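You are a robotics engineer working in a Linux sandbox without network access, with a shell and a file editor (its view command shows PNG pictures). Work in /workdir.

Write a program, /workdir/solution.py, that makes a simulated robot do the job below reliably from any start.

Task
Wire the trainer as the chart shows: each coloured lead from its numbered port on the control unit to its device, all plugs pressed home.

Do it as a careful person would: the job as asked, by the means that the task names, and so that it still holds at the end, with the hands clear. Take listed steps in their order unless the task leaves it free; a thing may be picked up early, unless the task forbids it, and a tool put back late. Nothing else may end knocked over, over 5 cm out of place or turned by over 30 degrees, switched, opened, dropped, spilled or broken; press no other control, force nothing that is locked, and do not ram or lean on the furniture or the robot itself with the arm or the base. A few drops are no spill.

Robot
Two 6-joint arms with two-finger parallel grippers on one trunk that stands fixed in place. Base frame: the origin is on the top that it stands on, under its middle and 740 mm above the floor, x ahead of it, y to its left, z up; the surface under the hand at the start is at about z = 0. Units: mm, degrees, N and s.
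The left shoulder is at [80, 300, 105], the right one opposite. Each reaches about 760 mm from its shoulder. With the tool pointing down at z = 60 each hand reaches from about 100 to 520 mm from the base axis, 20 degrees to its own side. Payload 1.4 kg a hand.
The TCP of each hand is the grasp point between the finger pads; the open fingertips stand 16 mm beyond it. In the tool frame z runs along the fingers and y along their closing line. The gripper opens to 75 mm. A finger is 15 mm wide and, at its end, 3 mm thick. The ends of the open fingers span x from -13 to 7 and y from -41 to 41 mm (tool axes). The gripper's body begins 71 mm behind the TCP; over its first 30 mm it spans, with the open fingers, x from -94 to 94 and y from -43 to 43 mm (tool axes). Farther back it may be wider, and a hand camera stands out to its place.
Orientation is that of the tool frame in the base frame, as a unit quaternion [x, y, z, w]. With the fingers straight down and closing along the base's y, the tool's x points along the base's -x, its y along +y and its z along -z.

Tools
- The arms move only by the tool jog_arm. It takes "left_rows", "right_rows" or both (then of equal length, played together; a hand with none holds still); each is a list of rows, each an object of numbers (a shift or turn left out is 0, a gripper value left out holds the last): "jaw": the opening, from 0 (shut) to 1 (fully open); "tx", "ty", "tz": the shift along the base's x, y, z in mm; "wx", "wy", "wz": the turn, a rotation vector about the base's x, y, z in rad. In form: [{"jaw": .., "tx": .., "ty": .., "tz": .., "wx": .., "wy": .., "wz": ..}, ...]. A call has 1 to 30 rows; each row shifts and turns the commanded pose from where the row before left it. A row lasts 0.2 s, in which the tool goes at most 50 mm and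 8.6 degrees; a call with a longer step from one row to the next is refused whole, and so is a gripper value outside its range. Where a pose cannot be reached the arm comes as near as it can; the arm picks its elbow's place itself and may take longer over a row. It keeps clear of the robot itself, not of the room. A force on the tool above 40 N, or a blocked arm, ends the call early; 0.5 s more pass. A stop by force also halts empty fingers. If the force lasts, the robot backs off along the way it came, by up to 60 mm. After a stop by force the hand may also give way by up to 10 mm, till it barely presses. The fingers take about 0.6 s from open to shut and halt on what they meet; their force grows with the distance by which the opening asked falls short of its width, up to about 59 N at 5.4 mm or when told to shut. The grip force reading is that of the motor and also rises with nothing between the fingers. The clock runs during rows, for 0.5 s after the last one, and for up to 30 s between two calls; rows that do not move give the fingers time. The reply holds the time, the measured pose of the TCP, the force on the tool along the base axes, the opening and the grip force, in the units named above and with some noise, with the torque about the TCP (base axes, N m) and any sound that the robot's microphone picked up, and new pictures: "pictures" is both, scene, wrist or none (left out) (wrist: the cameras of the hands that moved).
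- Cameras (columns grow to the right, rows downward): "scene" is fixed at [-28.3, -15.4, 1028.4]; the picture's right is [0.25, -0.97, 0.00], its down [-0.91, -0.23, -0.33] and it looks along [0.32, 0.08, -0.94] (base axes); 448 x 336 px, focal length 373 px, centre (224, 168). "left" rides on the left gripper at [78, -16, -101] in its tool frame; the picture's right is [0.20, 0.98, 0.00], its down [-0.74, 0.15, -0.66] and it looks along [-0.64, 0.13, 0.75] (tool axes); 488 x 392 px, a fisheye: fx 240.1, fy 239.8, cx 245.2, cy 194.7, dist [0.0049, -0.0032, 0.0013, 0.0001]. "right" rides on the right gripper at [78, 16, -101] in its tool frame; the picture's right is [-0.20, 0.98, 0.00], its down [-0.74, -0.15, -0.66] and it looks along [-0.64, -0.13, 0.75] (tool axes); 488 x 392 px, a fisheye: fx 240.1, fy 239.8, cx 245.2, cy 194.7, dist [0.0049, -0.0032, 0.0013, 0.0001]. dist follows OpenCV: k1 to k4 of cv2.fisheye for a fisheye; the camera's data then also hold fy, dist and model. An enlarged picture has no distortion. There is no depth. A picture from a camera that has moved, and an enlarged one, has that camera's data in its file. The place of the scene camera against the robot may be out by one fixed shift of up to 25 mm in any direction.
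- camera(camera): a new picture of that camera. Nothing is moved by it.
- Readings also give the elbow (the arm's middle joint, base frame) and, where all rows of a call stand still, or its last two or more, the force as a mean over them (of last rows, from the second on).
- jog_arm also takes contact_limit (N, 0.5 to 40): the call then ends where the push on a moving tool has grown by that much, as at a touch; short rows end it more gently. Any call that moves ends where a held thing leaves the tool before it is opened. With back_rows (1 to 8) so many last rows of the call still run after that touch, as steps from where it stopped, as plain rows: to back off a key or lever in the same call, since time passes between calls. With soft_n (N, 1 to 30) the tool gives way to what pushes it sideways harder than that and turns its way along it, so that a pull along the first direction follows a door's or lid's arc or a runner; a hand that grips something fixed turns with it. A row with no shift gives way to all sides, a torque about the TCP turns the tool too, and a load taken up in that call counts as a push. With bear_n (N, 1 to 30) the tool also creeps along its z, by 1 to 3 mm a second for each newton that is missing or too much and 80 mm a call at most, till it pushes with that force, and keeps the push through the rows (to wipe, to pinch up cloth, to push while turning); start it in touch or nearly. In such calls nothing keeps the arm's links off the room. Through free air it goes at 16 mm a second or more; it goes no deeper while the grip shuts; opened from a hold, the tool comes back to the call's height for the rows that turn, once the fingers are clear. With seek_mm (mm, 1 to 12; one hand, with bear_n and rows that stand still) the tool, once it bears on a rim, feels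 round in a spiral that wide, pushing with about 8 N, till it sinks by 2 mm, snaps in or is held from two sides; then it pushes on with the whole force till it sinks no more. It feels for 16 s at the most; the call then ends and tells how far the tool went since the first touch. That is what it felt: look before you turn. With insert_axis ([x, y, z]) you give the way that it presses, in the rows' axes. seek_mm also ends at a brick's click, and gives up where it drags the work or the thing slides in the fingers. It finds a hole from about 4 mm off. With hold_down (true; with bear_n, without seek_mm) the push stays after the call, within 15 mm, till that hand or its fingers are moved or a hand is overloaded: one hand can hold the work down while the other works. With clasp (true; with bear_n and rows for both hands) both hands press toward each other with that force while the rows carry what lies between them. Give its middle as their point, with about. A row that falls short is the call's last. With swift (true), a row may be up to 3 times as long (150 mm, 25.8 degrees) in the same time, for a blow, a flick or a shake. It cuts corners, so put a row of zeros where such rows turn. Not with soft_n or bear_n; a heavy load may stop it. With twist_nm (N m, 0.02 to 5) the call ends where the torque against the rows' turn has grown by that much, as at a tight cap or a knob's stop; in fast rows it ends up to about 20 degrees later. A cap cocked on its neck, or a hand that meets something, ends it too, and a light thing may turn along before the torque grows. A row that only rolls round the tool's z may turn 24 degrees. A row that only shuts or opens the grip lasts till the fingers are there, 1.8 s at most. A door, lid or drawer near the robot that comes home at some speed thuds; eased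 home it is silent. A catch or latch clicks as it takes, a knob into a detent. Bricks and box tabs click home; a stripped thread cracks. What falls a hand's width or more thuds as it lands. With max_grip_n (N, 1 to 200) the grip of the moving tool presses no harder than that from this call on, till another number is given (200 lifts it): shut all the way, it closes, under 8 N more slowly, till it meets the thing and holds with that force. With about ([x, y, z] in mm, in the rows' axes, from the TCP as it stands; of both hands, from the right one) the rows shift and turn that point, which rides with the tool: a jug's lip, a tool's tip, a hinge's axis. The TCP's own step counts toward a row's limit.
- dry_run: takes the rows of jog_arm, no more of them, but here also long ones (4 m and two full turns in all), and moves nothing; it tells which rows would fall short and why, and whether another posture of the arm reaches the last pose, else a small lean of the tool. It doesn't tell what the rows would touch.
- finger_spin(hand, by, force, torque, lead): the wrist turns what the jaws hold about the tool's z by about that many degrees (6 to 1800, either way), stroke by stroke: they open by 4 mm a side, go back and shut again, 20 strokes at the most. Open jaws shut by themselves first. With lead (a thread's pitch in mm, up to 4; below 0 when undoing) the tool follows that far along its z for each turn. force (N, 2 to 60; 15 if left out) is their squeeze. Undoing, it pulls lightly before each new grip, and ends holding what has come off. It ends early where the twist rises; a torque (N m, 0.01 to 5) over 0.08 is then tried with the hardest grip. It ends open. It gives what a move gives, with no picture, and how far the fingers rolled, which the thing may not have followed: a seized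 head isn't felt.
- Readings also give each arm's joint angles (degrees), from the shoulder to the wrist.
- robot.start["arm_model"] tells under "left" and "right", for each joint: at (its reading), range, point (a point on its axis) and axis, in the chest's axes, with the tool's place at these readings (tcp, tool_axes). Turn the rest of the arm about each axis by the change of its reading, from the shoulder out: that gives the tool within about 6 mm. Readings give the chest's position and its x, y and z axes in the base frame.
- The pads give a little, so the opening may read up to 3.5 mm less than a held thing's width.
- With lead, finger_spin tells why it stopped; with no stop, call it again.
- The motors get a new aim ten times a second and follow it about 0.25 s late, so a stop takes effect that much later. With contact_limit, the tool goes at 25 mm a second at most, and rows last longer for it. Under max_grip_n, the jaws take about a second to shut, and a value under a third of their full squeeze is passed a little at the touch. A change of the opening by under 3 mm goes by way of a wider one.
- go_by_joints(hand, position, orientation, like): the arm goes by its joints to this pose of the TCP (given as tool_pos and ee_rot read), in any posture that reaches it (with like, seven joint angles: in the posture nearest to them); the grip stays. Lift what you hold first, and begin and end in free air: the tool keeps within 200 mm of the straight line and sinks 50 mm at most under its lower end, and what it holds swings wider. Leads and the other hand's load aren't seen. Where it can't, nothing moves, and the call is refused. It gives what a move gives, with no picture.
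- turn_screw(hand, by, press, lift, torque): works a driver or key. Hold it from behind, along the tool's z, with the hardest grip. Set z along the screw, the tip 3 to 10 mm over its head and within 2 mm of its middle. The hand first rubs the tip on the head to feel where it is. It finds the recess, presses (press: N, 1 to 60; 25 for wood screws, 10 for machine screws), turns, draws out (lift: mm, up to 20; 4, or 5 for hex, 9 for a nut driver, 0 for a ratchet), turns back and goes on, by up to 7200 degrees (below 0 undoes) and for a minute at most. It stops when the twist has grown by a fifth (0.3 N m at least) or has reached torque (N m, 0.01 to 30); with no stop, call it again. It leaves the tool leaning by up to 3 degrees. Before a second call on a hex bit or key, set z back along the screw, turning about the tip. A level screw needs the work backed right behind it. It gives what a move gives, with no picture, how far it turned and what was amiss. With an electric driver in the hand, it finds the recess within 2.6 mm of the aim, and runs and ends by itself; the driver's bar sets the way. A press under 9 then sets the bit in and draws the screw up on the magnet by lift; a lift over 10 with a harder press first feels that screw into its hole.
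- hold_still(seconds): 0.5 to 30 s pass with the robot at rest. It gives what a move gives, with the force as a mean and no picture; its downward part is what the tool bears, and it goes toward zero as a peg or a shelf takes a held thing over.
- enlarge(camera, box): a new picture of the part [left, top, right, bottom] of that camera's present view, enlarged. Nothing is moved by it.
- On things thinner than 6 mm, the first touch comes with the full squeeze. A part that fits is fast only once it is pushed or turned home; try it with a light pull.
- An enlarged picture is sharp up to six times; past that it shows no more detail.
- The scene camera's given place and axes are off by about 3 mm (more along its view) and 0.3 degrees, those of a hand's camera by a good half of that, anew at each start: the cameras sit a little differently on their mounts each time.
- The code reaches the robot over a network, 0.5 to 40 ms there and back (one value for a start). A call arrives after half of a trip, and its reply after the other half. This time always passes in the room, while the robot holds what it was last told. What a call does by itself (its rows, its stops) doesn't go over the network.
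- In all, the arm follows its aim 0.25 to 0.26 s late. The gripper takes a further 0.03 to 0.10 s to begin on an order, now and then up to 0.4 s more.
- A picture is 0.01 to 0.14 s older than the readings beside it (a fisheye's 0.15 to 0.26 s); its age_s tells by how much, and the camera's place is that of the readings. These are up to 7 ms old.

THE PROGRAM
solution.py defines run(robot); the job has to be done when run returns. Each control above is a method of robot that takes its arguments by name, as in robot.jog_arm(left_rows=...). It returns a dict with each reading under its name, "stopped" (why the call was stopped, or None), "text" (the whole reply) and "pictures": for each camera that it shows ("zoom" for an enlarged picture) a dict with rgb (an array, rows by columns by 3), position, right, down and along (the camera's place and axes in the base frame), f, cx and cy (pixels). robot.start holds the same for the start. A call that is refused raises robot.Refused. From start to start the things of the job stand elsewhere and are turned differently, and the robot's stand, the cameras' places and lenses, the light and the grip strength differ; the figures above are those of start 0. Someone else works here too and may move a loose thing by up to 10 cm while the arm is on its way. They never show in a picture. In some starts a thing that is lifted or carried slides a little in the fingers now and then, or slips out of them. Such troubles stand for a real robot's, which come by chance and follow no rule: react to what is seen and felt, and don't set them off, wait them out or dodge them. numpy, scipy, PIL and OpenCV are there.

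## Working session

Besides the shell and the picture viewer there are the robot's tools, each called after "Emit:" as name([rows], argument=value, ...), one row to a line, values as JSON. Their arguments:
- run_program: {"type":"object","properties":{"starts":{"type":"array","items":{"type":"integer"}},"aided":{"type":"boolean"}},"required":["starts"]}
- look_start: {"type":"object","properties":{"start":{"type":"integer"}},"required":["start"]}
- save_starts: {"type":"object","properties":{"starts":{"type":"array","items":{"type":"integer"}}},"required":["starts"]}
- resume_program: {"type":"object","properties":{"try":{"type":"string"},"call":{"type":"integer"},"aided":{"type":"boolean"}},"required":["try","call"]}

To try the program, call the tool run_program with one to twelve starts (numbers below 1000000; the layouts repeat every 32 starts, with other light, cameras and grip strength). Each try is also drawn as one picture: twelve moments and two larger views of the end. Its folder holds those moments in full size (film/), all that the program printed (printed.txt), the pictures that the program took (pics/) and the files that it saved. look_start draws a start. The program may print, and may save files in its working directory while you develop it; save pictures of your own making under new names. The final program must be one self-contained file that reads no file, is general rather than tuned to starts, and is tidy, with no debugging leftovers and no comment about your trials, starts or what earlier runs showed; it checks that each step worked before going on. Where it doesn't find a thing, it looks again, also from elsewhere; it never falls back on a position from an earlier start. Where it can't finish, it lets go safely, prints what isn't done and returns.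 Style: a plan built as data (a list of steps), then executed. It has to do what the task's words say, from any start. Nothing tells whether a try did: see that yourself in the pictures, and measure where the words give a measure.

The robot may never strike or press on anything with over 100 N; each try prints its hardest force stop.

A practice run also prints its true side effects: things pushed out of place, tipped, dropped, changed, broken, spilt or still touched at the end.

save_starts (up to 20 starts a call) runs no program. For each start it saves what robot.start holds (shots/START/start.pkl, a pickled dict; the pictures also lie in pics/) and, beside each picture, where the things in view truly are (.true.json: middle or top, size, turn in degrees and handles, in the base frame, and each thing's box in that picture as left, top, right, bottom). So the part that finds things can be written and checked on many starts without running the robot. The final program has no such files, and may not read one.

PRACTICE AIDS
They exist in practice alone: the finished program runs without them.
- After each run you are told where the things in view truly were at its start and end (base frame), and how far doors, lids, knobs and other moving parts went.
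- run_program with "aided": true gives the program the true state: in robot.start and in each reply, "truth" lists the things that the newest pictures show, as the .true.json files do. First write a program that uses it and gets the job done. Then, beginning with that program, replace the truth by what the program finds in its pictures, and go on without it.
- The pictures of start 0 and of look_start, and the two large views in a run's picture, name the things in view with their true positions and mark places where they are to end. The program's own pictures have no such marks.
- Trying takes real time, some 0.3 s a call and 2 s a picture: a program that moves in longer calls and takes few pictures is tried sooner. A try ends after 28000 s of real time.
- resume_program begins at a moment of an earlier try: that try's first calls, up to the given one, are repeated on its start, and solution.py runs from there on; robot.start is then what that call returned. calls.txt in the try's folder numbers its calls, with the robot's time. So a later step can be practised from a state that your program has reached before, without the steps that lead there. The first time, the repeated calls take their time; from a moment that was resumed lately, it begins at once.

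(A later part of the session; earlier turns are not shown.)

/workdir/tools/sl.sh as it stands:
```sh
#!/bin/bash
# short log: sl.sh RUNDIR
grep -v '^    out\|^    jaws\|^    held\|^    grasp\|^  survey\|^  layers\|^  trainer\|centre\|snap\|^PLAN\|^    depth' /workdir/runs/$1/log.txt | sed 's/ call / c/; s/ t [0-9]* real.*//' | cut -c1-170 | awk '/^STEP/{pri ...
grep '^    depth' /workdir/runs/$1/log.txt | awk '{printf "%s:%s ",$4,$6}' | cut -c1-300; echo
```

Emit:
run_program(starts=[120,121,122,123,124,125,126,127,143,144,128,132])

```text
start 120: the program ran to its end; ended at 1395 s after 1235 calls; force stops 0; side effects: none; picture: runs/053_start120/film.png
truly, at the start (base frame, mm): red patch lead middle [214.0, 133.0, 4.0]; red plug middle [336.0, 130.0, 8.0], turned -112.0 degrees; red plug middle [312.0, 54.0, 8.0], turned -110.0 degrees; yellow patch lead middle [268.0, -176.0, 3.0]; yellow plug middle [392.0, -177.0, 8.0], turned -109.0 degrees; yellow plug middle [366.0, -252.0, 8.0], turned -109.0 degrees; blue patch lead middle [264.0, 213.0, 4.0]; blue plug middle [348.0, 304.0, 8.0], turned -61.0 degrees; blue plug middle [387.0, 234.0, 8.0], turned -62.0 degrees; green patch lead middle [296.0, 105.0, 10.0]; green plug middle [411.0, 69.0, 8.0], turned -125.0 degrees; green plug middle [365.0, 3.0, 8.0], turned -125.0 degrees; yellow block middle [405.0, -515.0, 13.0], turned -69.0 degrees; red block middle [305.0, -525.0, 13.0], turned -99.0 degrees; wiring chart middle [634.0, -16.0, 188.0], turned -88.0 degrees; upper arm link middle [392.0, -677.0, 162.0], turned to 0.0 degrees (shut 0.0, open 90.0)
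truly, at the end (base frame, mm): red patch lead middle [328.0, -54.0, 16.0]; red plug middle [430.0, 64.0, 34.0], turned -90.0 degrees; red plug middle [430.0, -180.0, 34.0], turned -90.0 degrees; yellow patch lead middle [332.0, 145.0, 15.0]; yellow plug middle [430.0, 275.0, 34.0], turned -90.0 degrees; yellow plug middle [430.0, 18.0, 34.0], turned -90.0 degrees; blue patch lead middle [331.0, -154.0, 15.0]; blue plug middle [430.0, -28.0, 34.0], turned -90.0 degrees; blue plug middle [430.0, -285.0, 33.0], turned -90.0 degrees; green patch lead middle [329.0, 48.0, 16.0]; green plug middle [430.0, 170.0, 34.0], turned -89.0 degrees; green plug middle [430.0, -74.0, 34.0], turned -90.0 degrees; red block middle [305.0, -525.0, 13.0], turned -99.0 degrees; yellow block middle [405.0, -515.0, 13.0], turned -69.0 degrees; forearm link middle [393.0, -678.0, 267.0], turned to -0.0 degrees (shut 0.0, open 90.0); upper arm link middle [392.0, -677.0, 162.0], turned to 0.0 degrees (shut 0.0, open 90.0)
truly, parts that move: upper arm link turns from 0 (shut) to 90 (open) degrees: 0 at the start, 0 to 0 on the way, 0 at the end; arm turret turns from -30 (shut) to 90 (open) degrees: -0 at the start, -0 to -0 on the way, -0 at the end; forearm link turns from 0 (shut) to 90 (open) degrees: -0 at the start, -0 to -0 on the way, -0 at the end
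All leads are wired as the chart shows.
steps 25 pics 633

start 121: the program ran to its end; ended at 1051 s after 935 calls; force stops 0; side effects: none; picture: runs/053_start121/film.png
truly, at the start (base frame, mm): red patch lead middle [260.0, 87.0, 5.0]; red plug middle [333.0, 187.0, 8.0], turned -55.0 degrees; red plug middle [380.0, 122.0, 8.0], turned -56.0 degrees; yellow patch lead middle [190.0, -190.0, 3.0]; yellow plug middle [314.0, -177.0, 8.0], turned -103.0 degrees; yellow plug middle [296.0, -255.0, 8.0], turned -103.0 degrees; blue patch lead middle [189.0, 296.0, 3.0]; blue plug middle [300.0, 354.0, 8.0], turned -81.0 degrees; blue plug middle [312.0, 275.0, 8.0], turned -81.0 degrees; green patch lead middle [264.0, 38.0, 3.0]; green plug middle [395.0, 31.0, 8.0], turned -110.0 degrees; green plug middle [352.0, -39.0, 8.0], turned -105.0 degrees; yellow block middle [405.0, -465.0, 13.0], turned -69.0 degrees; red block middle [305.0, -475.0, 13.0], turned -99.0 degrees; wiring chart middle [632.0, 50.0, 188.0], turned -89.0 degrees; upper arm link middle [392.0, -627.0, 162.0], turned to 0.0 degrees (shut 0.0, open 90.0)
truly, at the end (base frame, mm): red patch lead middle [329.0, -6.0, 15.0]; red plug middle [430.0, 114.0, 34.0], turned -90.0 degrees; red plug middle [430.0, -130.0, 34.0], turned -90.0 degrees; yellow patch lead middle [332.0, 195.0, 16.0]; yellow plug middle [430.0, 325.0, 34.0], turned -90.0 degrees; yellow plug middle [430.0, 68.0, 34.0], turned -90.0 degrees; blue patch lead middle [332.0, -104.0, 15.0]; blue plug middle [430.0, 22.0, 34.0], turned -90.0 degrees; blue plug middle [430.0, -235.0, 34.0], turned -90.0 degrees; green patch lead middle [329.0, 100.0, 15.0]; green plug middle [430.0, 220.0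, 34.0], turned -90.0 degrees; green plug middle [430.0, -24.0, 34.0], turned -90.0 degrees; red block middle [305.0, -475.0, 13.0], turned -99.0 degrees; upper arm link middle [392.0, -627.0, 162.0], turned to 0.0 degrees (shut 0.0, open 90.0); yellow block middle [405.0, -465.0, 13.0], turned -69.0 degrees; arm turret middle [392.0, -627.0, 61.0], turned to -0.0 degrees (shut -30.0, open 90.0)
truly, parts that move: upper arm link turns from 0 (shut) to 90 (open) degrees: 0 at the start, 0 to 0 on the way, 0 at the end; arm turret turns from -30 (shut) to 90 (open) degrees: -0 at the start, -0 to -0 on the way, -0 at the end; forearm link turns from 0 (shut) to 90 (open) degrees: -0 at the start, -0 to -0 on the way, -0 at the end; suction wrist turns from 0 (shut) to 120 (open) degrees: 0 at the start, 0 to 0 on the way, 0 at the end
All leads are wired as the chart shows.
steps 18 pics 491

start 122: the program ran to its end; ended at 1111 s after 1001 calls; force stops 0; side effects: none; picture: runs/053_start122/film.png
truly, at the start (base frame, mm): red patch lead middle [250.0, -7.0, 3.0]; red plug middle [345.0, 73.0, 8.0], turned -69.0 degrees; red plug middle [374.0, -1.0, 8.0], turned -69.0 degrees; yellow patch lead middle [283.0, -229.0, 3.0]; yellow plug middle [409.0, -255.0, 8.0], turned -127.0 degrees; yellow plug middle [361.0, -319.0, 8.0], turned -127.0 degrees; blue patch lead middle [234.0, 232.0, 3.0]; blue plug middle [353.0, 192.0, 8.0], turned -127.0 degrees; blue plug middle [305.0, 128.0, 8.0], turned -127.0 degrees; green patch lead middle [203.0, -136.0, 3.0]; green plug middle [320.0, -93.0, 8.0], turned -89.0 degrees; green plug middle [322.0, -173.0, 8.0], turned -89.0 degrees; wiring chart middle [628.0, -111.0, 188.0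], turned -91.0 degrees; yellow block middle [405.0, -565.0, 13.0], turned -69.0 degrees; red block middle [305.0, -575.0, 13.0], turned -99.0 degrees; upper arm link middle [392.0, -727.0, 162.0], turned to 0.0 degrees (shut 0.0, open 90.0)
truly, at the end (base frame, mm): red patch lead middle [329.0, -106.0, 14.0]; red plug middle [430.0, 14.0, 34.0], turned -90.0 degrees; red plug middle [430.0, -230.0, 34.0], turned -90.0 degrees; yellow patch lead middle [332.0, 92.0, 17.0]; yellow plug middle [430.0, 225.0, 34.0], turned -90.0 degrees; yellow plug middle [430.0, -32.0, 34.0], turned -90.0 degrees; blue patch lead middle [331.0, -206.0, 15.0]; blue plug middle [430.0, -78.0, 34.0], turned -90.0 degrees; blue plug middle [430.0, -335.0, 34.0], turned -90.0 degrees; green patch lead middle [329.0, -4.0, 16.0]; green plug middle [430.0, 120.0, 34.0], turned -90.0 degrees; green plug middle [430.0, -124.0, 34.0], turned -90.0 degrees; red block middle [305.0, -575.0, 13.0], turned -99.0 degrees; yellow block middle [405.0, -565.0, 13.0], turned -69.0 degrees; forearm link middle [393.0, -728.0, 267.0], turned to -0.0 degrees (shut 0.0, open 90.0); suction wrist middle [391.0, -725.0, 338.0], turned to 0.0 degrees (shut 0.0, open 120.0)
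truly, parts that move: upper arm link turns from 0 (shut) to 90 (open) degrees: 0 at the start, 0 to 0 on the way, 0 at the end; forearm link turns from 0 (shut) to 90 (open) degrees: -0 at the start, -0 to -0 on the way, -0 at the end; arm turret turns from -30 (shut) to 90 (open) degrees: -0 at the start, -0 to -0 on the way, -0 at the end; suction wrist turns from 0 (shut) to 120 (open) degrees: 0 at the start, 0 to 0 on the way, 0 at the end
All leads are wired as the chart shows.
steps 19 pics 520

start 123: the program ran to its end; ended at 1214 s after 1116 calls; force stops 0; side effects: none; picture: runs/053_start123/film.png
truly, at the start (base frame, mm): red patch lead middle [198.0, 74.0, 3.0]; red plug middle [318.0, 106.0, 8.0], turned -94.0 degrees; red plug middle [313.0, 26.0, 8.0], turned -94.0 degrees; yellow patch lead middle [177.0, -269.0, 3.0]; yellow plug middle [253.0, -170.0, 8.0], turned -56.0 degrees; yellow plug middle [297.0, -236.0, 8.0], turned -56.0 degrees; blue patch lead middle [226.0, 239.0, 3.0]; blue plug middle [345.0, 275.0, 8.0], turned -92.0 degrees; blue plug middle [343.0, 195.0, 8.0], turned -92.0 degrees; green patch lead middle [283.0, 38.0, 4.0]; green plug middle [402.0, 78.0, 8.0], turned -90.0 degrees; green plug middle [401.0, -2.0, 8.0], turned -90.0 degrees; yellow block middle [405.0, -515.0, 13.0], turned -69.0 degrees; red block middle [305.0, -525.0, 13.0], turned -99.0 degrees; wiring chart middle [632.0, -5.0, 188.0], turned -90.0 degrees; upper arm link middle [392.0, -677.0, 162.0], turned to 0.0 degrees (shut 0.0, open 90.0)
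truly, at the end (base frame, mm): red patch lead middle [329.0, -56.0, 14.0]; red plug middle [430.0, 64.0, 34.0], turned -90.0 degrees; red plug middle [430.0, -180.0, 34.0], turned -90.0 degrees; yellow patch lead middle [331.0, 145.0, 15.0]; yellow plug middle [430.0, 275.0, 33.0], turned -90.0 degrees; yellow plug middle [430.0, 18.0, 34.0], turned -90.0 degrees; blue patch lead middle [331.0, -155.0, 15.0]; blue plug middle [430.0, -28.0, 34.0], turned -90.0 degrees; blue plug middle [430.0, -285.0, 34.0], turned -90.0 degrees; green patch lead middle [329.0, 49.0, 15.0]; green plug middle [430.0, 170.0, 34.0], turned -90.0 degrees; green plug middle [430.0, -74.0, 34.0], turned -90.0 degrees; red block middle [305.0, -525.0, 13.0], turned -99.0 degrees; yellow block middle [405.0, -515.0, 13.0], turned -69.0 degrees; forearm link middle [393.0, -678.0, 267.0], turned to -0.0 degrees (shut 0.0, open 90.0); upper arm link middle [392.0, -677.0, 162.0], turned to 0.0 degrees (shut 0.0, open 90.0)
truly, parts that move: upper arm link turns from 0 (shut) to 90 (open) degrees: 0 at the start, 0 to 0 on the way, 0 at the end; arm turret turns from -30 (shut) to 90 (open) degrees: -0 at the start, -0 to -0 on the way, -0 at the end; forearm link turns from 0 (shut) to 90 (open) degrees: -0 at the start, -0 to -0 on the way, -0 at the end; suction wrist turns from 0 (shut) to 120 (open) degrees: 0 at the start, 0 to 0 on the way, 0 at the end
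All leads are wired as the chart shows.
steps 22 pics 583

start 124: the program ran to its end; ended at 1172 s after 1077 calls; force stops 0; side effects: none; picture: runs/053_start124/film.png
truly, at the start (base frame, mm): red patch lead middle [301.0, 103.0, 3.0]; red plug middle [400.0, 178.0, 8.0], turned -71.0 degrees; red plug middle [425.0, 103.0, 8.0], turned -71.0 degrees; yellow patch lead middle [289.0, -177.0, 3.0]; yellow plug middle [405.0, -132.0, 8.0], turned -88.0 degrees; yellow plug middle [408.0, -212.0, 8.0], turned -88.0 degrees; blue patch lead middle [256.0, 343.0, 3.0]; blue plug middle [377.0, 311.0, 8.0], turned -124.0 degrees; blue plug middle [333.0, 244.0, 8.0], turned -124.0 degrees; green patch lead middle [280.0, -66.0, 3.0]; green plug middle [383.0, 4.0, 8.0], turned -75.0 degrees; green plug middle [404.0, -73.0, 8.0], turned -75.0 degrees; yellow block middle [455.0, -465.0, 13.0], turned -69.0 degrees; red block middle [355.0, -475.0, 13.0], turned -99.0 degrees; upper arm link middle [442.0, -627.0, 162.0], turned to 0.0 degrees (shut 0.0, open 90.0); arm turret middle [442.0, -627.0, 61.0], turned to -0.0 degrees (shut -30.0, open 90.0)
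truly, at the end (base frame, mm): red patch lead middle [379.0, -7.0, 16.0]; red plug middle [480.0, 114.0, 34.0], turned -90.0 degrees; red plug middle [480.0, -130.0, 34.0], turned -90.0 degrees; yellow patch lead middle [382.0, 195.0, 15.0]; yellow plug middle [480.0, 325.0, 34.0], turned -90.0 degrees; yellow plug middle [480.0, 68.0, 34.0], turned -90.0 degrees; blue patch lead middle [381.0, -105.0, 16.0]; blue plug middle [480.0, 22.0, 34.0], turned -90.0 degrees; blue plug middle [480.0, -235.0, 34.0], turned -90.0 degrees; green patch lead middle [379.0, 94.0, 14.0]; green plug middle [480.0, 220.0, 34.0], turned -90.0 degrees; green plug middle [480.0, -24.0, 34.0], turned -90.0 degrees; red block middle [355.0, -475.0, 13.0], turned -99.0 degrees; upper arm link middle [442.0, -627.0, 162.0], turned to 0.0 degrees (shut 0.0, open 90.0); yellow block middle [455.0, -465.0, 13.0], turned -69.0 degrees; arm turret middle [442.0, -627.0, 61.0], turned to -0.0 degrees (shut -30.0, open 90.0)
truly, parts that move: upper arm link turns from 0 (shut) to 90 (open) degrees: 0 at the start, 0 to 0 on the way, 0 at the end; arm turret turns from -30 (shut) to 90 (open) degrees: -0 at the start, -0 to -0 on the way, -0 at the end; forearm link turns from 0 (shut) to 90 (open) degrees: -0 at the start, -0 to -0 on the way, -0 at the end; suction wrist turns from 0 (shut) to 120 (open) degrees: 0 at the start, 0 to 0 on the way, 0 at the end
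All leads are wired as the chart shows.
steps 21 pics 567

start 125: the program ran to its end; ended at 1274 s after 1158 calls; force stops 0; side effects: none; picture: runs/053_start125/film.png
truly, at the start (base frame, mm): red patch lead middle [231.0, -40.0, 3.0]; red plug middle [343.0, 14.0, 8.0], turned -83.0 degrees; red plug middle [354.0, -65.0, 8.0], turned -83.0 degrees; yellow patch lead middle [274.0, -378.0, 3.0]; yellow plug middle [354.0, -283.0, 8.0], turned -59.0 degrees; yellow plug middle [395.0, -351.0, 8.0], turned -59.0 degrees; blue patch lead middle [253.0, 218.0, 3.0]; blue plug middle [376.0, 233.0, 8.0], turned -102.0 degrees; blue plug middle [360.0, 154.0, 8.0], turned -102.0 degrees; green patch lead middle [290.0, -131.0, 3.0]; green plug middle [414.0, -119.0, 8.0], turned -103.0 degrees; green plug middle [395.0, -197.0, 8.0], turned -103.0 degrees; yellow block middle [405.0, -565.0, 13.0], turned -69.0 degrees; red block middle [305.0, -575.0, 13.0], turned -99.0 degrees; wiring chart middle [633.0, -21.0, 188.0], turned -92.0 degrees; upper arm link middle [392.0, -727.0, 162.0], turned to 0.0 degrees (shut 0.0, open 90.0)
truly, at the end (base frame, mm): red patch lead middle [329.0, -106.0, 14.0]; red plug middle [430.0, 14.0, 34.0], turned -90.0 degrees; red plug middle [430.0, -230.0, 34.0], turned -90.0 degrees; yellow patch lead middle [332.0, 95.0, 16.0]; yellow plug middle [430.0, 225.0, 34.0], turned -90.0 degrees; yellow plug middle [430.0, -32.0, 34.0], turned -90.0 degrees; blue patch lead middle [332.0, -205.0, 14.0]; blue plug middle [430.0, -78.0, 34.0], turned -90.0 degrees; blue plug middle [430.0, -335.0, 34.0], turned -90.0 degrees; green patch lead middle [328.0, -1.0, 16.0]; green plug middle [430.0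, 120.0, 34.0], turned -90.0 degrees; green plug middle [430.0, -124.0, 33.0], turned -90.0 degrees; red block middle [305.0, -575.0, 13.0], turned -99.0 degrees; yellow block middle [405.0, -565.0, 13.0], turned -69.0 degrees; forearm link middle [393.0, -728.0, 267.0], turned to -0.0 degrees (shut 0.0, open 90.0); upper arm link middle [392.0, -727.0, 162.0], turned to 0.0 degrees (shut 0.0, open 90.0)
truly, parts that move: upper arm link turns from 0 (shut) to 90 (open) degrees: 0 at the start, 0 to 0 on the way, 0 at the end; arm turret turns from -30 (shut) to 90 (open) degrees: -0 at the start, -0 to -0 on the way, -0 at the end; forearm link turns from 0 (shut) to 90 (open) degrees: -0 at the start, -0 to -0 on the way, -0 at the end
All leads are wired as the chart shows.
steps 22 pics 601

start 126: the program ran to its end; ended at 1169 s after 1079 calls; force stops 0; side effects: none; picture: runs/053_start126/film.png
truly, at the start (base frame, mm): red patch lead middle [202.0, 103.0, 3.0]; red plug middle [325.0, 84.0, 8.0], turned -117.0 degrees; red plug middle [288.0, 11.0, 8.0], turned -113.0 degrees; yellow patch lead middle [201.0, -283.0, 3.0]; yellow plug middle [309.0, -221.0, 8.0], turned -79.0 degrees; yellow plug middle [324.0, -299.0, 8.0], turned -79.0 degrees; blue patch lead middle [253.0, 239.0, 3.0]; blue plug middle [378.0, 235.0, 8.0], turned -110.0 degrees; blue plug middle [350.0, 160.0, 8.0], turned -110.0 degrees; green patch lead middle [245.0, 8.0, 4.0]; green plug middle [366.0, -12.0, 8.0], turned -120.0 degrees; green plug middle [331.0, -84.0, 8.0], turned -119.0 degrees; yellow block middle [405.0, -515.0, 13.0], turned -69.0 degrees; red block middle [305.0, -525.0, 13.0], turned -99.0 degrees; wiring chart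 middle [629.0, -15.0, 188.0], turned -90.0 degrees; upper arm link middle [392.0, -677.0, 162.0], turned to 0.0 degrees (shut 0.0, open 90.0)
truly, at the end (base frame, mm): red patch lead middle [329.0, -60.0, 15.0]; red plug middle [430.0, 64.0, 34.0], turned -90.0 degrees; red plug middle [430.0, -180.0, 34.0], turned -90.0 degrees; yellow patch lead middle [332.0, 145.0, 16.0]; yellow plug middle [430.0, 275.0, 34.0], turned -90.0 degrees; yellow plug middle [430.0, 18.0, 34.0], turned -90.0 degrees; blue patch lead middle [332.0, -154.0, 13.0]; blue plug middle [430.0, -28.0, 34.0], turned -90.0 degrees; blue plug middle [430.0, -285.0, 34.0], turned -90.0 degrees; green patch lead middle [329.0, 48.0, 15.0]; green plug middle [430.0, 170.0, 34.0], turned -90.0 degrees; green plug middle [430.0, -74.0, 34.0], turned -90.0 degrees; red block middle [305.0, -525.0, 13.0], turned -99.0 degrees; yellow block middle [405.0, -515.0, 13.0], turned -69.0 degrees; forearm link middle [393.0, -678.0, 267.0], turned to -0.0 degrees (shut 0.0, open 90.0); upper arm link middle [392.0, -677.0, 162.0], turned to 0.0 degrees (shut 0.0, open 90.0)
truly, parts that move: upper arm link turns from 0 (shut) to 90 (open) degrees: 0 at the start, 0 to 0 on the way, 0 at the end; arm turret turns from -30 (shut) to 90 (open) degrees: -0 at the start, -0 to -0 on the way, -0 at the end; forearm link turns from 0 (shut) to 90 (open) degrees: -0 at the start, -0 to -0 on the way, -0 at the end; suction wrist turns from 0 (shut) to 120 (open) degrees: 0 at the start, 0 to 0 on the way, 0 at the end
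All leads are wired as the chart shows.
steps 21 pics 568

start 127: the program ran to its end; ended at 1140 s after 1083 calls; force stops 0; side effects: none; picture: runs/053_start127/film.png
truly, at the start (base frame, mm): red patch lead middle [341.0, 134.0, 3.0]; red plug middle [440.0, 209.0, 8.0], turned -71.0 degrees; red plug middle [466.0, 133.0, 8.0], turned -71.0 degrees; yellow patch lead middle [302.0, -251.0, 3.0]; yellow plug middle [368.0, -145.0, 8.0], turned -51.0 degrees; yellow plug middle [419.0, -207.0, 8.0], turned -51.0 degrees; blue patch lead middle [242.0, 220.0, 3.0]; blue plug middle [366.0, 226.0, 8.0], turned -106.0 degrees; blue plug middle [344.0, 149.0, 8.0], turned -106.0 degrees; green patch lead middle [305.0, 34.0, 3.0]; green plug middle [429.0, 43.0, 8.0], turned -105.0 degrees; green plug middle [409.0, -34.0, 8.0], turned -105.0 degrees; yellow block middle [455.0, -465.0, 13.0], turned -69.0 degrees; red block middle [355.0, -475.0, 13.0], turned -99.0 degrees; upper arm link middle [442.0, -627.0, 162.0], turned to 0.0 degrees (shut 0.0, open 90.0); arm turret middle [442.0, -627.0, 61.0], turned to -0.0 degrees (shut -30.0, open 90.0)
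truly, at the end (base frame, mm): red patch lead middle [379.0, -6.0, 14.0]; red plug middle [480.0, 114.0, 34.0], turned -90.0 degrees; red plug middle [480.0, -130.0, 34.0], turned -90.0 degrees; yellow patch lead middle [382.0, 195.0, 15.0]; yellow plug middle [480.0, 325.0, 34.0], turned -90.0 degrees; yellow plug middle [480.0, 68.0, 34.0], turned -90.0 degrees; blue patch lead middle [382.0, -105.0, 16.0]; blue plug middle [480.0, 22.0, 34.0], turned -90.0 degrees; blue plug middle [480.0, -235.0, 34.0], turned -90.0 degrees; green patch lead middle [379.0, 99.0, 15.0]; green plug middle [480.0, 220.0, 34.0], turned -90.0 degrees; green plug middle [480.0, -24.0, 34.0], turned -90.0 degrees; red block middle [355.0, -475.0, 13.0], turned -99.0 degrees; upper arm link middle [442.0, -627.0, 162.0], turned to 0.0 degrees (shut 0.0, open 90.0); yellow block middle [455.0, -465.0, 13.0], turned -69.0 degrees; arm turret middle [442.0, -627.0, 61.0], turned to -0.0 degrees (shut -30.0, open 90.0)
truly, parts that move: upper arm link turns from 0 (shut) to 90 (open) degrees: 0 at the start, 0 to 0 on the way, 0 at the end; arm turret turns from -30 (shut) to 90 (open) degrees: -0 at the start, -0 to -0 on the way, -0 at the end; forearm link turns from 0 (shut) to 90 (open) degrees: -0 at the start, -0 to -0 on the way, -0 at the end; suction wrist turns from 0 (shut) to 120 (open) degrees: 0 at the start, 0 to 0 on the way, 0 at the end
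All leads are wired as the chart shows.
steps 20 pics 582

start 143: the program ran to its end; ended at 1091 s after 1024 calls; force stops 0; side effects: none; picture: runs/053_start143/film.png
truly, at the start (base frame, mm): red patch lead middle [343.0, 11.0, 3.0]; red plug middle [462.0, 47.0, 8.0], turned -92.0 degrees; red plug middle [460.0, -33.0, 8.0], turned -92.0 degrees; yellow patch lead middle [337.0, -450.0, 3.0]; yellow plug middle [441.0, -382.0, 8.0], turned -76.0 degrees; yellow plug middle [461.0, -459.0, 8.0], turned -76.0 degrees; blue patch lead middle [251.0, 201.0, 3.0]; blue plug middle [375.0, 202.0, 8.0], turned -108.0 degrees; blue plug middle [350.0, 126.0, 8.0], turned -108.0 degrees; green patch lead middle [307.0, -191.0, 3.0]; green plug middle [401.0, -110.0, 8.0], turned -68.0 degrees; green plug middle [432.0, -184.0, 8.0], turned -68.0 degrees; yellow block middle [455.0, -615.0, 13.0], turned -69.0 degrees; red block middle [355.0, -625.0, 13.0], turned -99.0 degrees; wiring chart middle [674.0, -46.0, 188.0], turned -91.0 degrees
truly, at the end (base frame, mm): red patch lead middle [379.0, -157.0, 14.0]; red plug middle [480.0, -36.0, 34.0], turned -90.0 degrees; red plug middle [480.0, -280.0, 34.0], turned -90.0 degrees; yellow patch lead middle [382.0, 45.0, 15.0]; yellow plug middle [480.0, 175.0, 34.0], turned -90.0 degrees; yellow plug middle [480.0, -82.0, 34.0], turned -90.0 degrees; blue patch lead middle [381.0, -255.0, 16.0]; blue plug middle [480.0, -128.0, 34.0], turned -90.0 degrees; blue plug middle [480.0, -385.0, 34.0], turned -91.0 degrees; green patch lead middle [378.0, -53.0, 16.0]; green plug middle [480.0, 70.0, 34.0], turned -90.0 degrees; green plug middle [480.0, -174.0, 34.0], turned -90.0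 degrees; red block middle [355.0, -625.0, 13.0], turned -99.0 degrees; yellow block middle [455.0, -615.0, 13.0], turned -69.0 degrees; forearm link middle [443.0, -778.0, 267.0], turned to -0.0 degrees (shut 0.0, open 90.0); suction wrist middle [441.0, -775.0, 338.0], turned to 0.0 degrees (shut 0.0, open 120.0)
truly, parts that move: forearm link turns from 0 (shut) to 90 (open) degrees: -0 at the start, -0 to -0 on the way, -0 at the end; upper arm link turns from 0 (shut) to 90 (open) degrees: 0 at the start, 0 to 0 on the way, 0 at the end; arm turret turns from -30 (shut) to 90 (open) degrees: -0 at the start, -0 to -0 on the way, -0 at the end; suction wrist turns from 0 (shut) to 120 (open) degrees: 0 at the start, 0 to 0 on the way, 0 at the end
All leads are wired as the chart shows.
steps 19 pics 546

start 144: the program ran to its end; ended at 1016 s after 934 calls; force stops 0; side effects: none; picture: runs/053_start144/film.png
truly, at the start (base frame, mm): red patch lead middle [285.0, 39.0, 3.0]; red plug middle [368.0, 132.0, 8.0], turned -60.0 degrees; red plug middle [407.0, 62.0, 8.0], turned -60.0 degrees; yellow patch lead middle [164.0, -156.0, 3.0]; yellow plug middle [283.0, -191.0, 8.0], turned -125.0 degrees; yellow plug middle [237.0, -256.0, 8.0], turned -125.0 degrees; blue patch lead middle [156.0, 118.0, 3.0]; blue plug middle [264.0, 181.0, 8.0], turned -78.0 degrees; blue plug middle [280.0, 102.0, 8.0], turned -78.0 degrees; green patch lead middle [269.0, -86.0, 3.0]; green plug middle [385.0, -40.0, 8.0], turned -87.0 degrees; green plug middle [389.0, -120.0, 8.0], turned -87.0 degrees; yellow block middle [405.0, -515.0, 13.0], turned -69.0 degrees; red block middle [305.0, -525.0, 13.0], turned -99.0 degrees;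 wiring chart middle [624.0, -49.0, 188.0], turned -89.0 degrees; upper arm link middle [392.0, -677.0, 162.0], turned to 0.0 degrees (shut 0.0, open 90.0)
truly, at the end (base frame, mm): red patch lead middle [328.0, -59.0, 17.0]; red plug middle [430.0, 64.0, 34.0], turned -90.0 degrees; red plug middle [430.0, -180.0, 34.0], turned -90.0 degrees; yellow patch lead middle [332.0, 145.0, 14.0]; yellow plug middle [430.0, 275.0, 34.0], turned -90.0 degrees; yellow plug middle [430.0, 18.0, 34.0], turned -90.0 degrees; blue patch lead middle [332.0, -155.0, 15.0]; blue plug middle [430.0, -28.0, 34.0], turned -90.0 degrees; blue plug middle [430.0, -285.0, 34.0], turned -90.0 degrees; green patch lead middle [329.0, 49.0, 14.0]; green plug middle [430.0, 170.0, 34.0], turned -90.0 degrees; green plug middle [430.0, -74.0, 34.0], turned -90.0 degrees; red block middle [305.0, -525.0, 13.0], turned -99.0 degrees; yellow block middle [405.0, -515.0, 13.0], turned -69.0 degrees; forearm link middle [393.0, -678.0, 267.0], turned to -0.0 degrees (shut 0.0, open 90.0); upper arm link middle [392.0, -677.0, 162.0], turned to 0.0 degrees (shut 0.0, open 90.0)
truly, parts that move: upper arm link turns from 0 (shut) to 90 (open) degrees: 0 at the start, 0 to 0 on the way, 0 at the end; arm turret turns from -30 (shut) to 90 (open) degrees: -0 at the start, -0 to -0 on the way, -0 at the end; forearm link turns from 0 (shut) to 90 (open) degrees: -0 at the start, -0 to -0 on the way, -0 at the end; suction wrist turns from 0 (shut) to 120 (open) degrees: 0 at the start, 0 to 0 on the way, 0 at the end
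All leads are wired as the chart shows.
steps 17 pics 491

start 128: the program ran to its end; ended at 1254 s after 1142 calls; force stops 0; side effects: none; picture: runs/053_start128/film.png
truly, at the start (base frame, mm): red patch lead middle [268.0, 76.0, 5.0]; red plug middle [379.0, 145.0, 8.0], turned -76.0 degrees; red plug middle [385.0, 65.0, 8.0], turned -76.0 degrees; yellow patch lead middle [293.0, -268.0, 3.0]; yellow plug middle [386.0, -184.0, 8.0], turned -67.0 degrees; yellow plug middle [417.0, -258.0, 8.0], turned -66.0 degrees; blue patch lead middle [253.0, 217.0, 3.0]; blue plug middle [365.0, 271.0, 8.0], turned -83.0 degrees; blue plug middle [376.0, 192.0, 8.0], turned -83.0 degrees; green patch lead middle [265.0, -31.0, 4.0]; green plug middle [384.0, -62.0, 8.0], turned -123.0 degrees; green plug middle [343.0, -131.0, 8.0], turned -126.0 degrees; yellow block middle [405.0, -465.0, 13.0], turned -69.0 degrees; red block middle [305.0, -475.0, 13.0], turned -99.0 degrees; upper arm link middle [392.0, -627.0, 162.0], turned to 0.0 degrees (shut 0.0, open 90.0); arm turret middle [392.0, -627.0, 61.0], turned to -0.0 degrees (shut -30.0, open 90.0)
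truly, at the end (base frame, mm): red patch lead middle [329.0, -7.0, 15.0]; red plug middle [430.0, 114.0, 34.0], turned -90.0 degrees; red plug middle [430.0, -130.0, 34.0], turned -90.0 degrees; yellow patch lead middle [332.0, 195.0, 15.0]; yellow plug middle [430.0, 325.0, 33.0], turned -90.0 degrees; yellow plug middle [430.0, 68.0, 34.0], turned -90.0 degrees; blue patch lead middle [332.0, -103.0, 16.0]; blue plug middle [430.0, 22.0, 34.0], turned -90.0 degrees; blue plug middle [430.0, -235.0, 34.0], turned -90.0 degrees; green patch lead middle [329.0, 96.0, 14.0]; green plug middle [430.0, 220.0, 34.0], turned -90.0 degrees; green plug middle [430.0, -24.0, 34.0], turned -91.0 degrees; red block middle [305.0, -475.0, 13.0], turned -99.0 degrees; upper arm link middle [392.0, -627.0, 162.0], turned to 0.0 degrees (shut 0.0, open 90.0); yellow block middle [405.0, -465.0, 13.0], turned -69.0 degrees; arm turret middle [392.0, -627.0, 61.0], turned to -0.0 degrees (shut -30.0, open 90.0)
truly, parts that move: upper arm link turns from 0 (shut) to 90 (open) degrees: 0 at the start, 0 to 0 on the way, 0 at the end; arm turret turns from -30 (shut) to 90 (open) degrees: -0 at the start, -0 to -0 on the way, -0 at the end; forearm link turns from 0 (shut) to 90 (open) degrees: -0 at the start, -0 to -0 on the way, -0 at the end; suction wrist turns from 0 (shut) to 120 (open) degrees: 0 at the start, 0 to 0 on the way, 0 at the end
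All leads are wired as the chart shows.
steps 22 pics 599

start 132: the program ran to its end; ended at 1346 s after 1224 calls; force stops 0; side effects: none; picture: runs/053_start132/film.png
truly, at the start (base frame, mm): red patch lead middle [287.0, 88.0, 3.0]; red plug middle [401.0, 139.0, 8.0], turned -84.0 degrees; red plug middle [409.0, 59.0, 8.0], turned -84.0 degrees; yellow patch lead middle [265.0, -207.0, 4.0]; yellow plug middle [382.0, -248.0, 8.0], turned -128.0 degrees; yellow plug middle [333.0, -311.0, 8.0], turned -128.0 degrees; blue patch lead middle [182.0, 138.0, 4.0]; blue plug middle [302.0, 170.0, 8.0], turned -93.0 degrees; blue plug middle [299.0, 92.0, 8.0], turned -96.0 degrees; green patch lead middle [216.0, -133.0, 4.0]; green plug middle [304.0, -45.0, 8.0], turned -64.0 degrees; green plug middle [339.0, -116.0, 8.0], turned -64.0 degrees; yellow block middle [405.0, -515.0, 13.0], turned -69.0 degrees; red block middle [305.0, -525.0, 13.0], turned -99.0 degrees; wiring chart middle [632.0, -5.0, 188.0], turned -90.0 degrees; upper arm link middle [392.0, -677.0, 162.0], turned to 0.0 degrees (shut 0.0, open 90.0)
truly, at the end (base frame, mm): red patch lead middle [329.0, -57.0, 14.0]; red plug middle [430.0, 64.0, 34.0], turned -90.0 degrees; red plug middle [430.0, -180.0, 34.0], turned -90.0 degrees; yellow patch lead middle [331.0, 148.0, 15.0]; yellow plug middle [430.0, 275.0, 34.0], turned -90.0 degrees; yellow plug middle [430.0, 18.0, 34.0], turned -90.0 degrees; blue patch lead middle [332.0, -157.0, 14.0]; blue plug middle [430.0, -28.0, 34.0], turned -90.0 degrees; blue plug middle [430.0, -285.0, 34.0], turned -90.0 degrees; green patch lead middle [330.0, 55.0, 23.0]; green plug middle [430.0, 170.0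, 34.0], turned -90.0 degrees; green plug middle [430.0, -74.0, 34.0], turned 61.0 degrees; red block middle [305.0, -525.0, 13.0], turned -99.0 degrees; forearm link middle [393.0, -678.0, 267.0], turned to -0.0 degrees (shut 0.0, open 90.0); yellow block middle [405.0, -515.0, 13.0], turned -69.0 degrees; upper arm link middle [392.0, -677.0, 162.0], turned to 0.0 degrees (shut 0.0, open 90.0)
truly, parts that move: upper arm link turns from 0 (shut) to 90 (open) degrees: 0 at the start, 0 to 0 on the way, 0 at the end; arm turret turns from -30 (shut) to 90 (open) degrees: -0 at the start, -0 to -0 on the way, -0 at the end; forearm link turns from 0 (shut) to 90 (open) degrees: -0 at the start, -0 to -0 on the way, -0 at the end; suction wrist turns from 0 (shut) to 120 (open) degrees: 0 at the start, 0 to 0 on the way, 0 at the end
All leads are wired as the chart shows.
steps 24 pics 641
```

```bash
cd /workdir && for s in 120 132 128 125; do echo == $s; bash tools/sl.sh 053_start$s | grep -v cost | cut -c1-170; done
```

```text
== 120
 | 1 R:gr(-130,-80,0) c41 p31
 | 2 L:gl(-80,20,0) c85 p53
 | 3 L:rl(-105,260,0) c127 p74
 | 4 L:bl(-130,400,0) c171 p95 | 5 L:br(-105,320,0) c213 p115
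    BESIDE 219 0.13
 | 6 R:yr(-80,-340,0) c253 p135
 | 7 L:rr(-80,-40,0) c295 p156 | 8 L:rl(-230,120,0) c341 p178 | 9 R:rr(-155,-140,0) c384 p199
 | 10 R:g4 c428 p220 | 11 L:gCO c482 p248
 | 12 R:yl(-130,-80,0) c537 p276 | 13 R:yr(-80,-160,0) c581 p298 | 14 L:yl(-80,100,0) c625 p320
 | 15 R:y2 c671 p344 | 16 L:yBE c728 p374
 | 17 R:r1 c783 p402 | 18 R:rMO c839 p432
 | 19 L:br(-80,120,0) c891 p460 | 20 L:bl(-130,280,0) c935 p481 | 21 L:br(-205,40,0) c974 p500 | 22 L:bl(-80,120,0) c1018 p521 | 23 R:br(-80,-100,0) c1061 p542 | 24 L:b3 
END calls 1235 t 1394.7 pics 633 real 1823
BEAM:10.1 COLOUR:10.3 1:10.1 2:9.7 3:10.0 4:10.3 MOTOR:10.2 VALVE:10.0 

== 132
 | 1 L:br(-205,-20,0) c42 p32
 | 2 R:gr(-130,-240,0) c89 p55
 | 3 R:yl(-105,-80,0) c134 p77 | 4 R:yr(-80,-160,0) c181 p101 | 5 L:yl(-105,100,0) c224 p122 | 6 R:yr(-80,0,0) c272 p146 | 7 L:yl(-105,280,0) c319 p169
 | 8 L:yr(-80,200,0) c366 p193
    BESIDE 371 0.29
 | 9 R:gr(-130,-300,0) c408 p214 | 10 R:gl(-230,-140,0) c451 p236
 | 11 L:bl(-105,100,0) c495 p258 | 12 R:br(-130,-100,0) c537 p280 | 13 L:b3 c588 p307 | 14 R:bVA c644 p337
 | 15 R:rr(-80,-100,0) c699 p365 | 16 L:r1 c743 p387 | 17 R:rMO c797 p416
 | 18 L:yBE c866 p454 | 19 L:y2 c918 p482
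 | 20 R:gr(-80,-220,0) c973 p510 | 21 R:gl(-180,40,0) c1014 p530
 | 22 R:g4 c1057 p551
    BESIDE 1063 0.41
 | 23 R:gl(-80,120,0) c1113 p581 | 24 L:gCO c1155 p602
END calls 1224 t 1345.8 pics 641 real 1816
BEAM:10.5 COLOUR:10.3 1:10.2 2:9.9 3:9.8 4:10.1 MOTOR:10.3 VALVE:10.2 

== 128
 | 1 L:gl(-130,40,0) c41 p31
 | 2 L:br(-130,-60,0) c85 p52 | 3 L:bl(-155,120,0) c129 p74
 | 4 L:rl(-130,280,0) c170 p95
 | 5 L:rr(-105,200,0) c216 p118
    BESIDE 222 0.48
 | 6 R:br(-180,-180,0) c260 p140 | 7 L:bl(-230,60,0) c304 p162
 | 8 R:g4 c347 p184 | 9 L:gCO c403 p214
 | 10 L:rr(-80,20,0) c459 p243 | 11 L:rl(-155,180,0)(0, 0, pc502
    LOOK FAILED 515 left F3/0.12 (-159.1,243.8,49.4|-138)
 | 12 L:rr(-155,-60,0) c544 p287 | 13 L:r1 c590 p310 | 14 R:rMO c654 p345
 | 15 R:yl(-80,-20,0) c710 p374 | 16 R:yr(-80,-100,0) c757 p398
 | 17 L:yl(-80,100,0) c801 p420
    BESIDE 807 0.43
 | 18 L:y2 c848 p444 | 19 L:yBE c905 p475
 | 20 L:b3 c965 p506
 | 21 L:br(-180,-180,0) c1028 p539 | 22 R:bVA c1070 p560
END calls 1142 t 1253.8 pics 599 real 1749
BEAM:9.9 COLOUR:10.2 1:10.2 2:10.2 3:9.8 4:10.2 MOTOR:10.3 VALVE:10.3 

== 125
 | 1 R:yr(-130,-380,0) c40 p30 | 2 R:yl(-105,-300,0) c83 p50
 | 3 R:gl(-80,120,0) c122 p69 | 4 R:gr(-105,-80,0) c168 p91 | 5 L:gl(-180,180,0) c210 p112
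 | 6 R:gr(-155,100,0) c255 p134
    BESIDE 261 0.40
 | 7 L:r1 c299 p155 | 8 R:rMO c373 p196
 | 9 L:br(-105,80,0) c433 p228 | 10 L:bl(-80,160,0) c478 p251 | 11 R:br(-80,-100,0) c521 p273
 | 12 R:b3 c568 p297 | 13 R:bVA c630 p330
 | 14 L:gCO c693 p364 | 15 R:g4 c753 p396
 | 16 R:yl(-80,-100,0) c811 p426 | 17 R:yr(-130,-280,0) c856 p448 | 18 R:yl(-205,-20,0) c897 p467 | 19 R:yr(-80,-100,0) c941 p488 | 20 R:yl(-80,100,0) c984 p509 | 21 R:y2
END calls 1158 t 1273.2 pics 601 real 1713
BEAM:10.2 COLOUR:10.3 1:10.3 2:9.5 3:9.9 4:9.8 MOTOR:10.0 VALVE:10.1 
```

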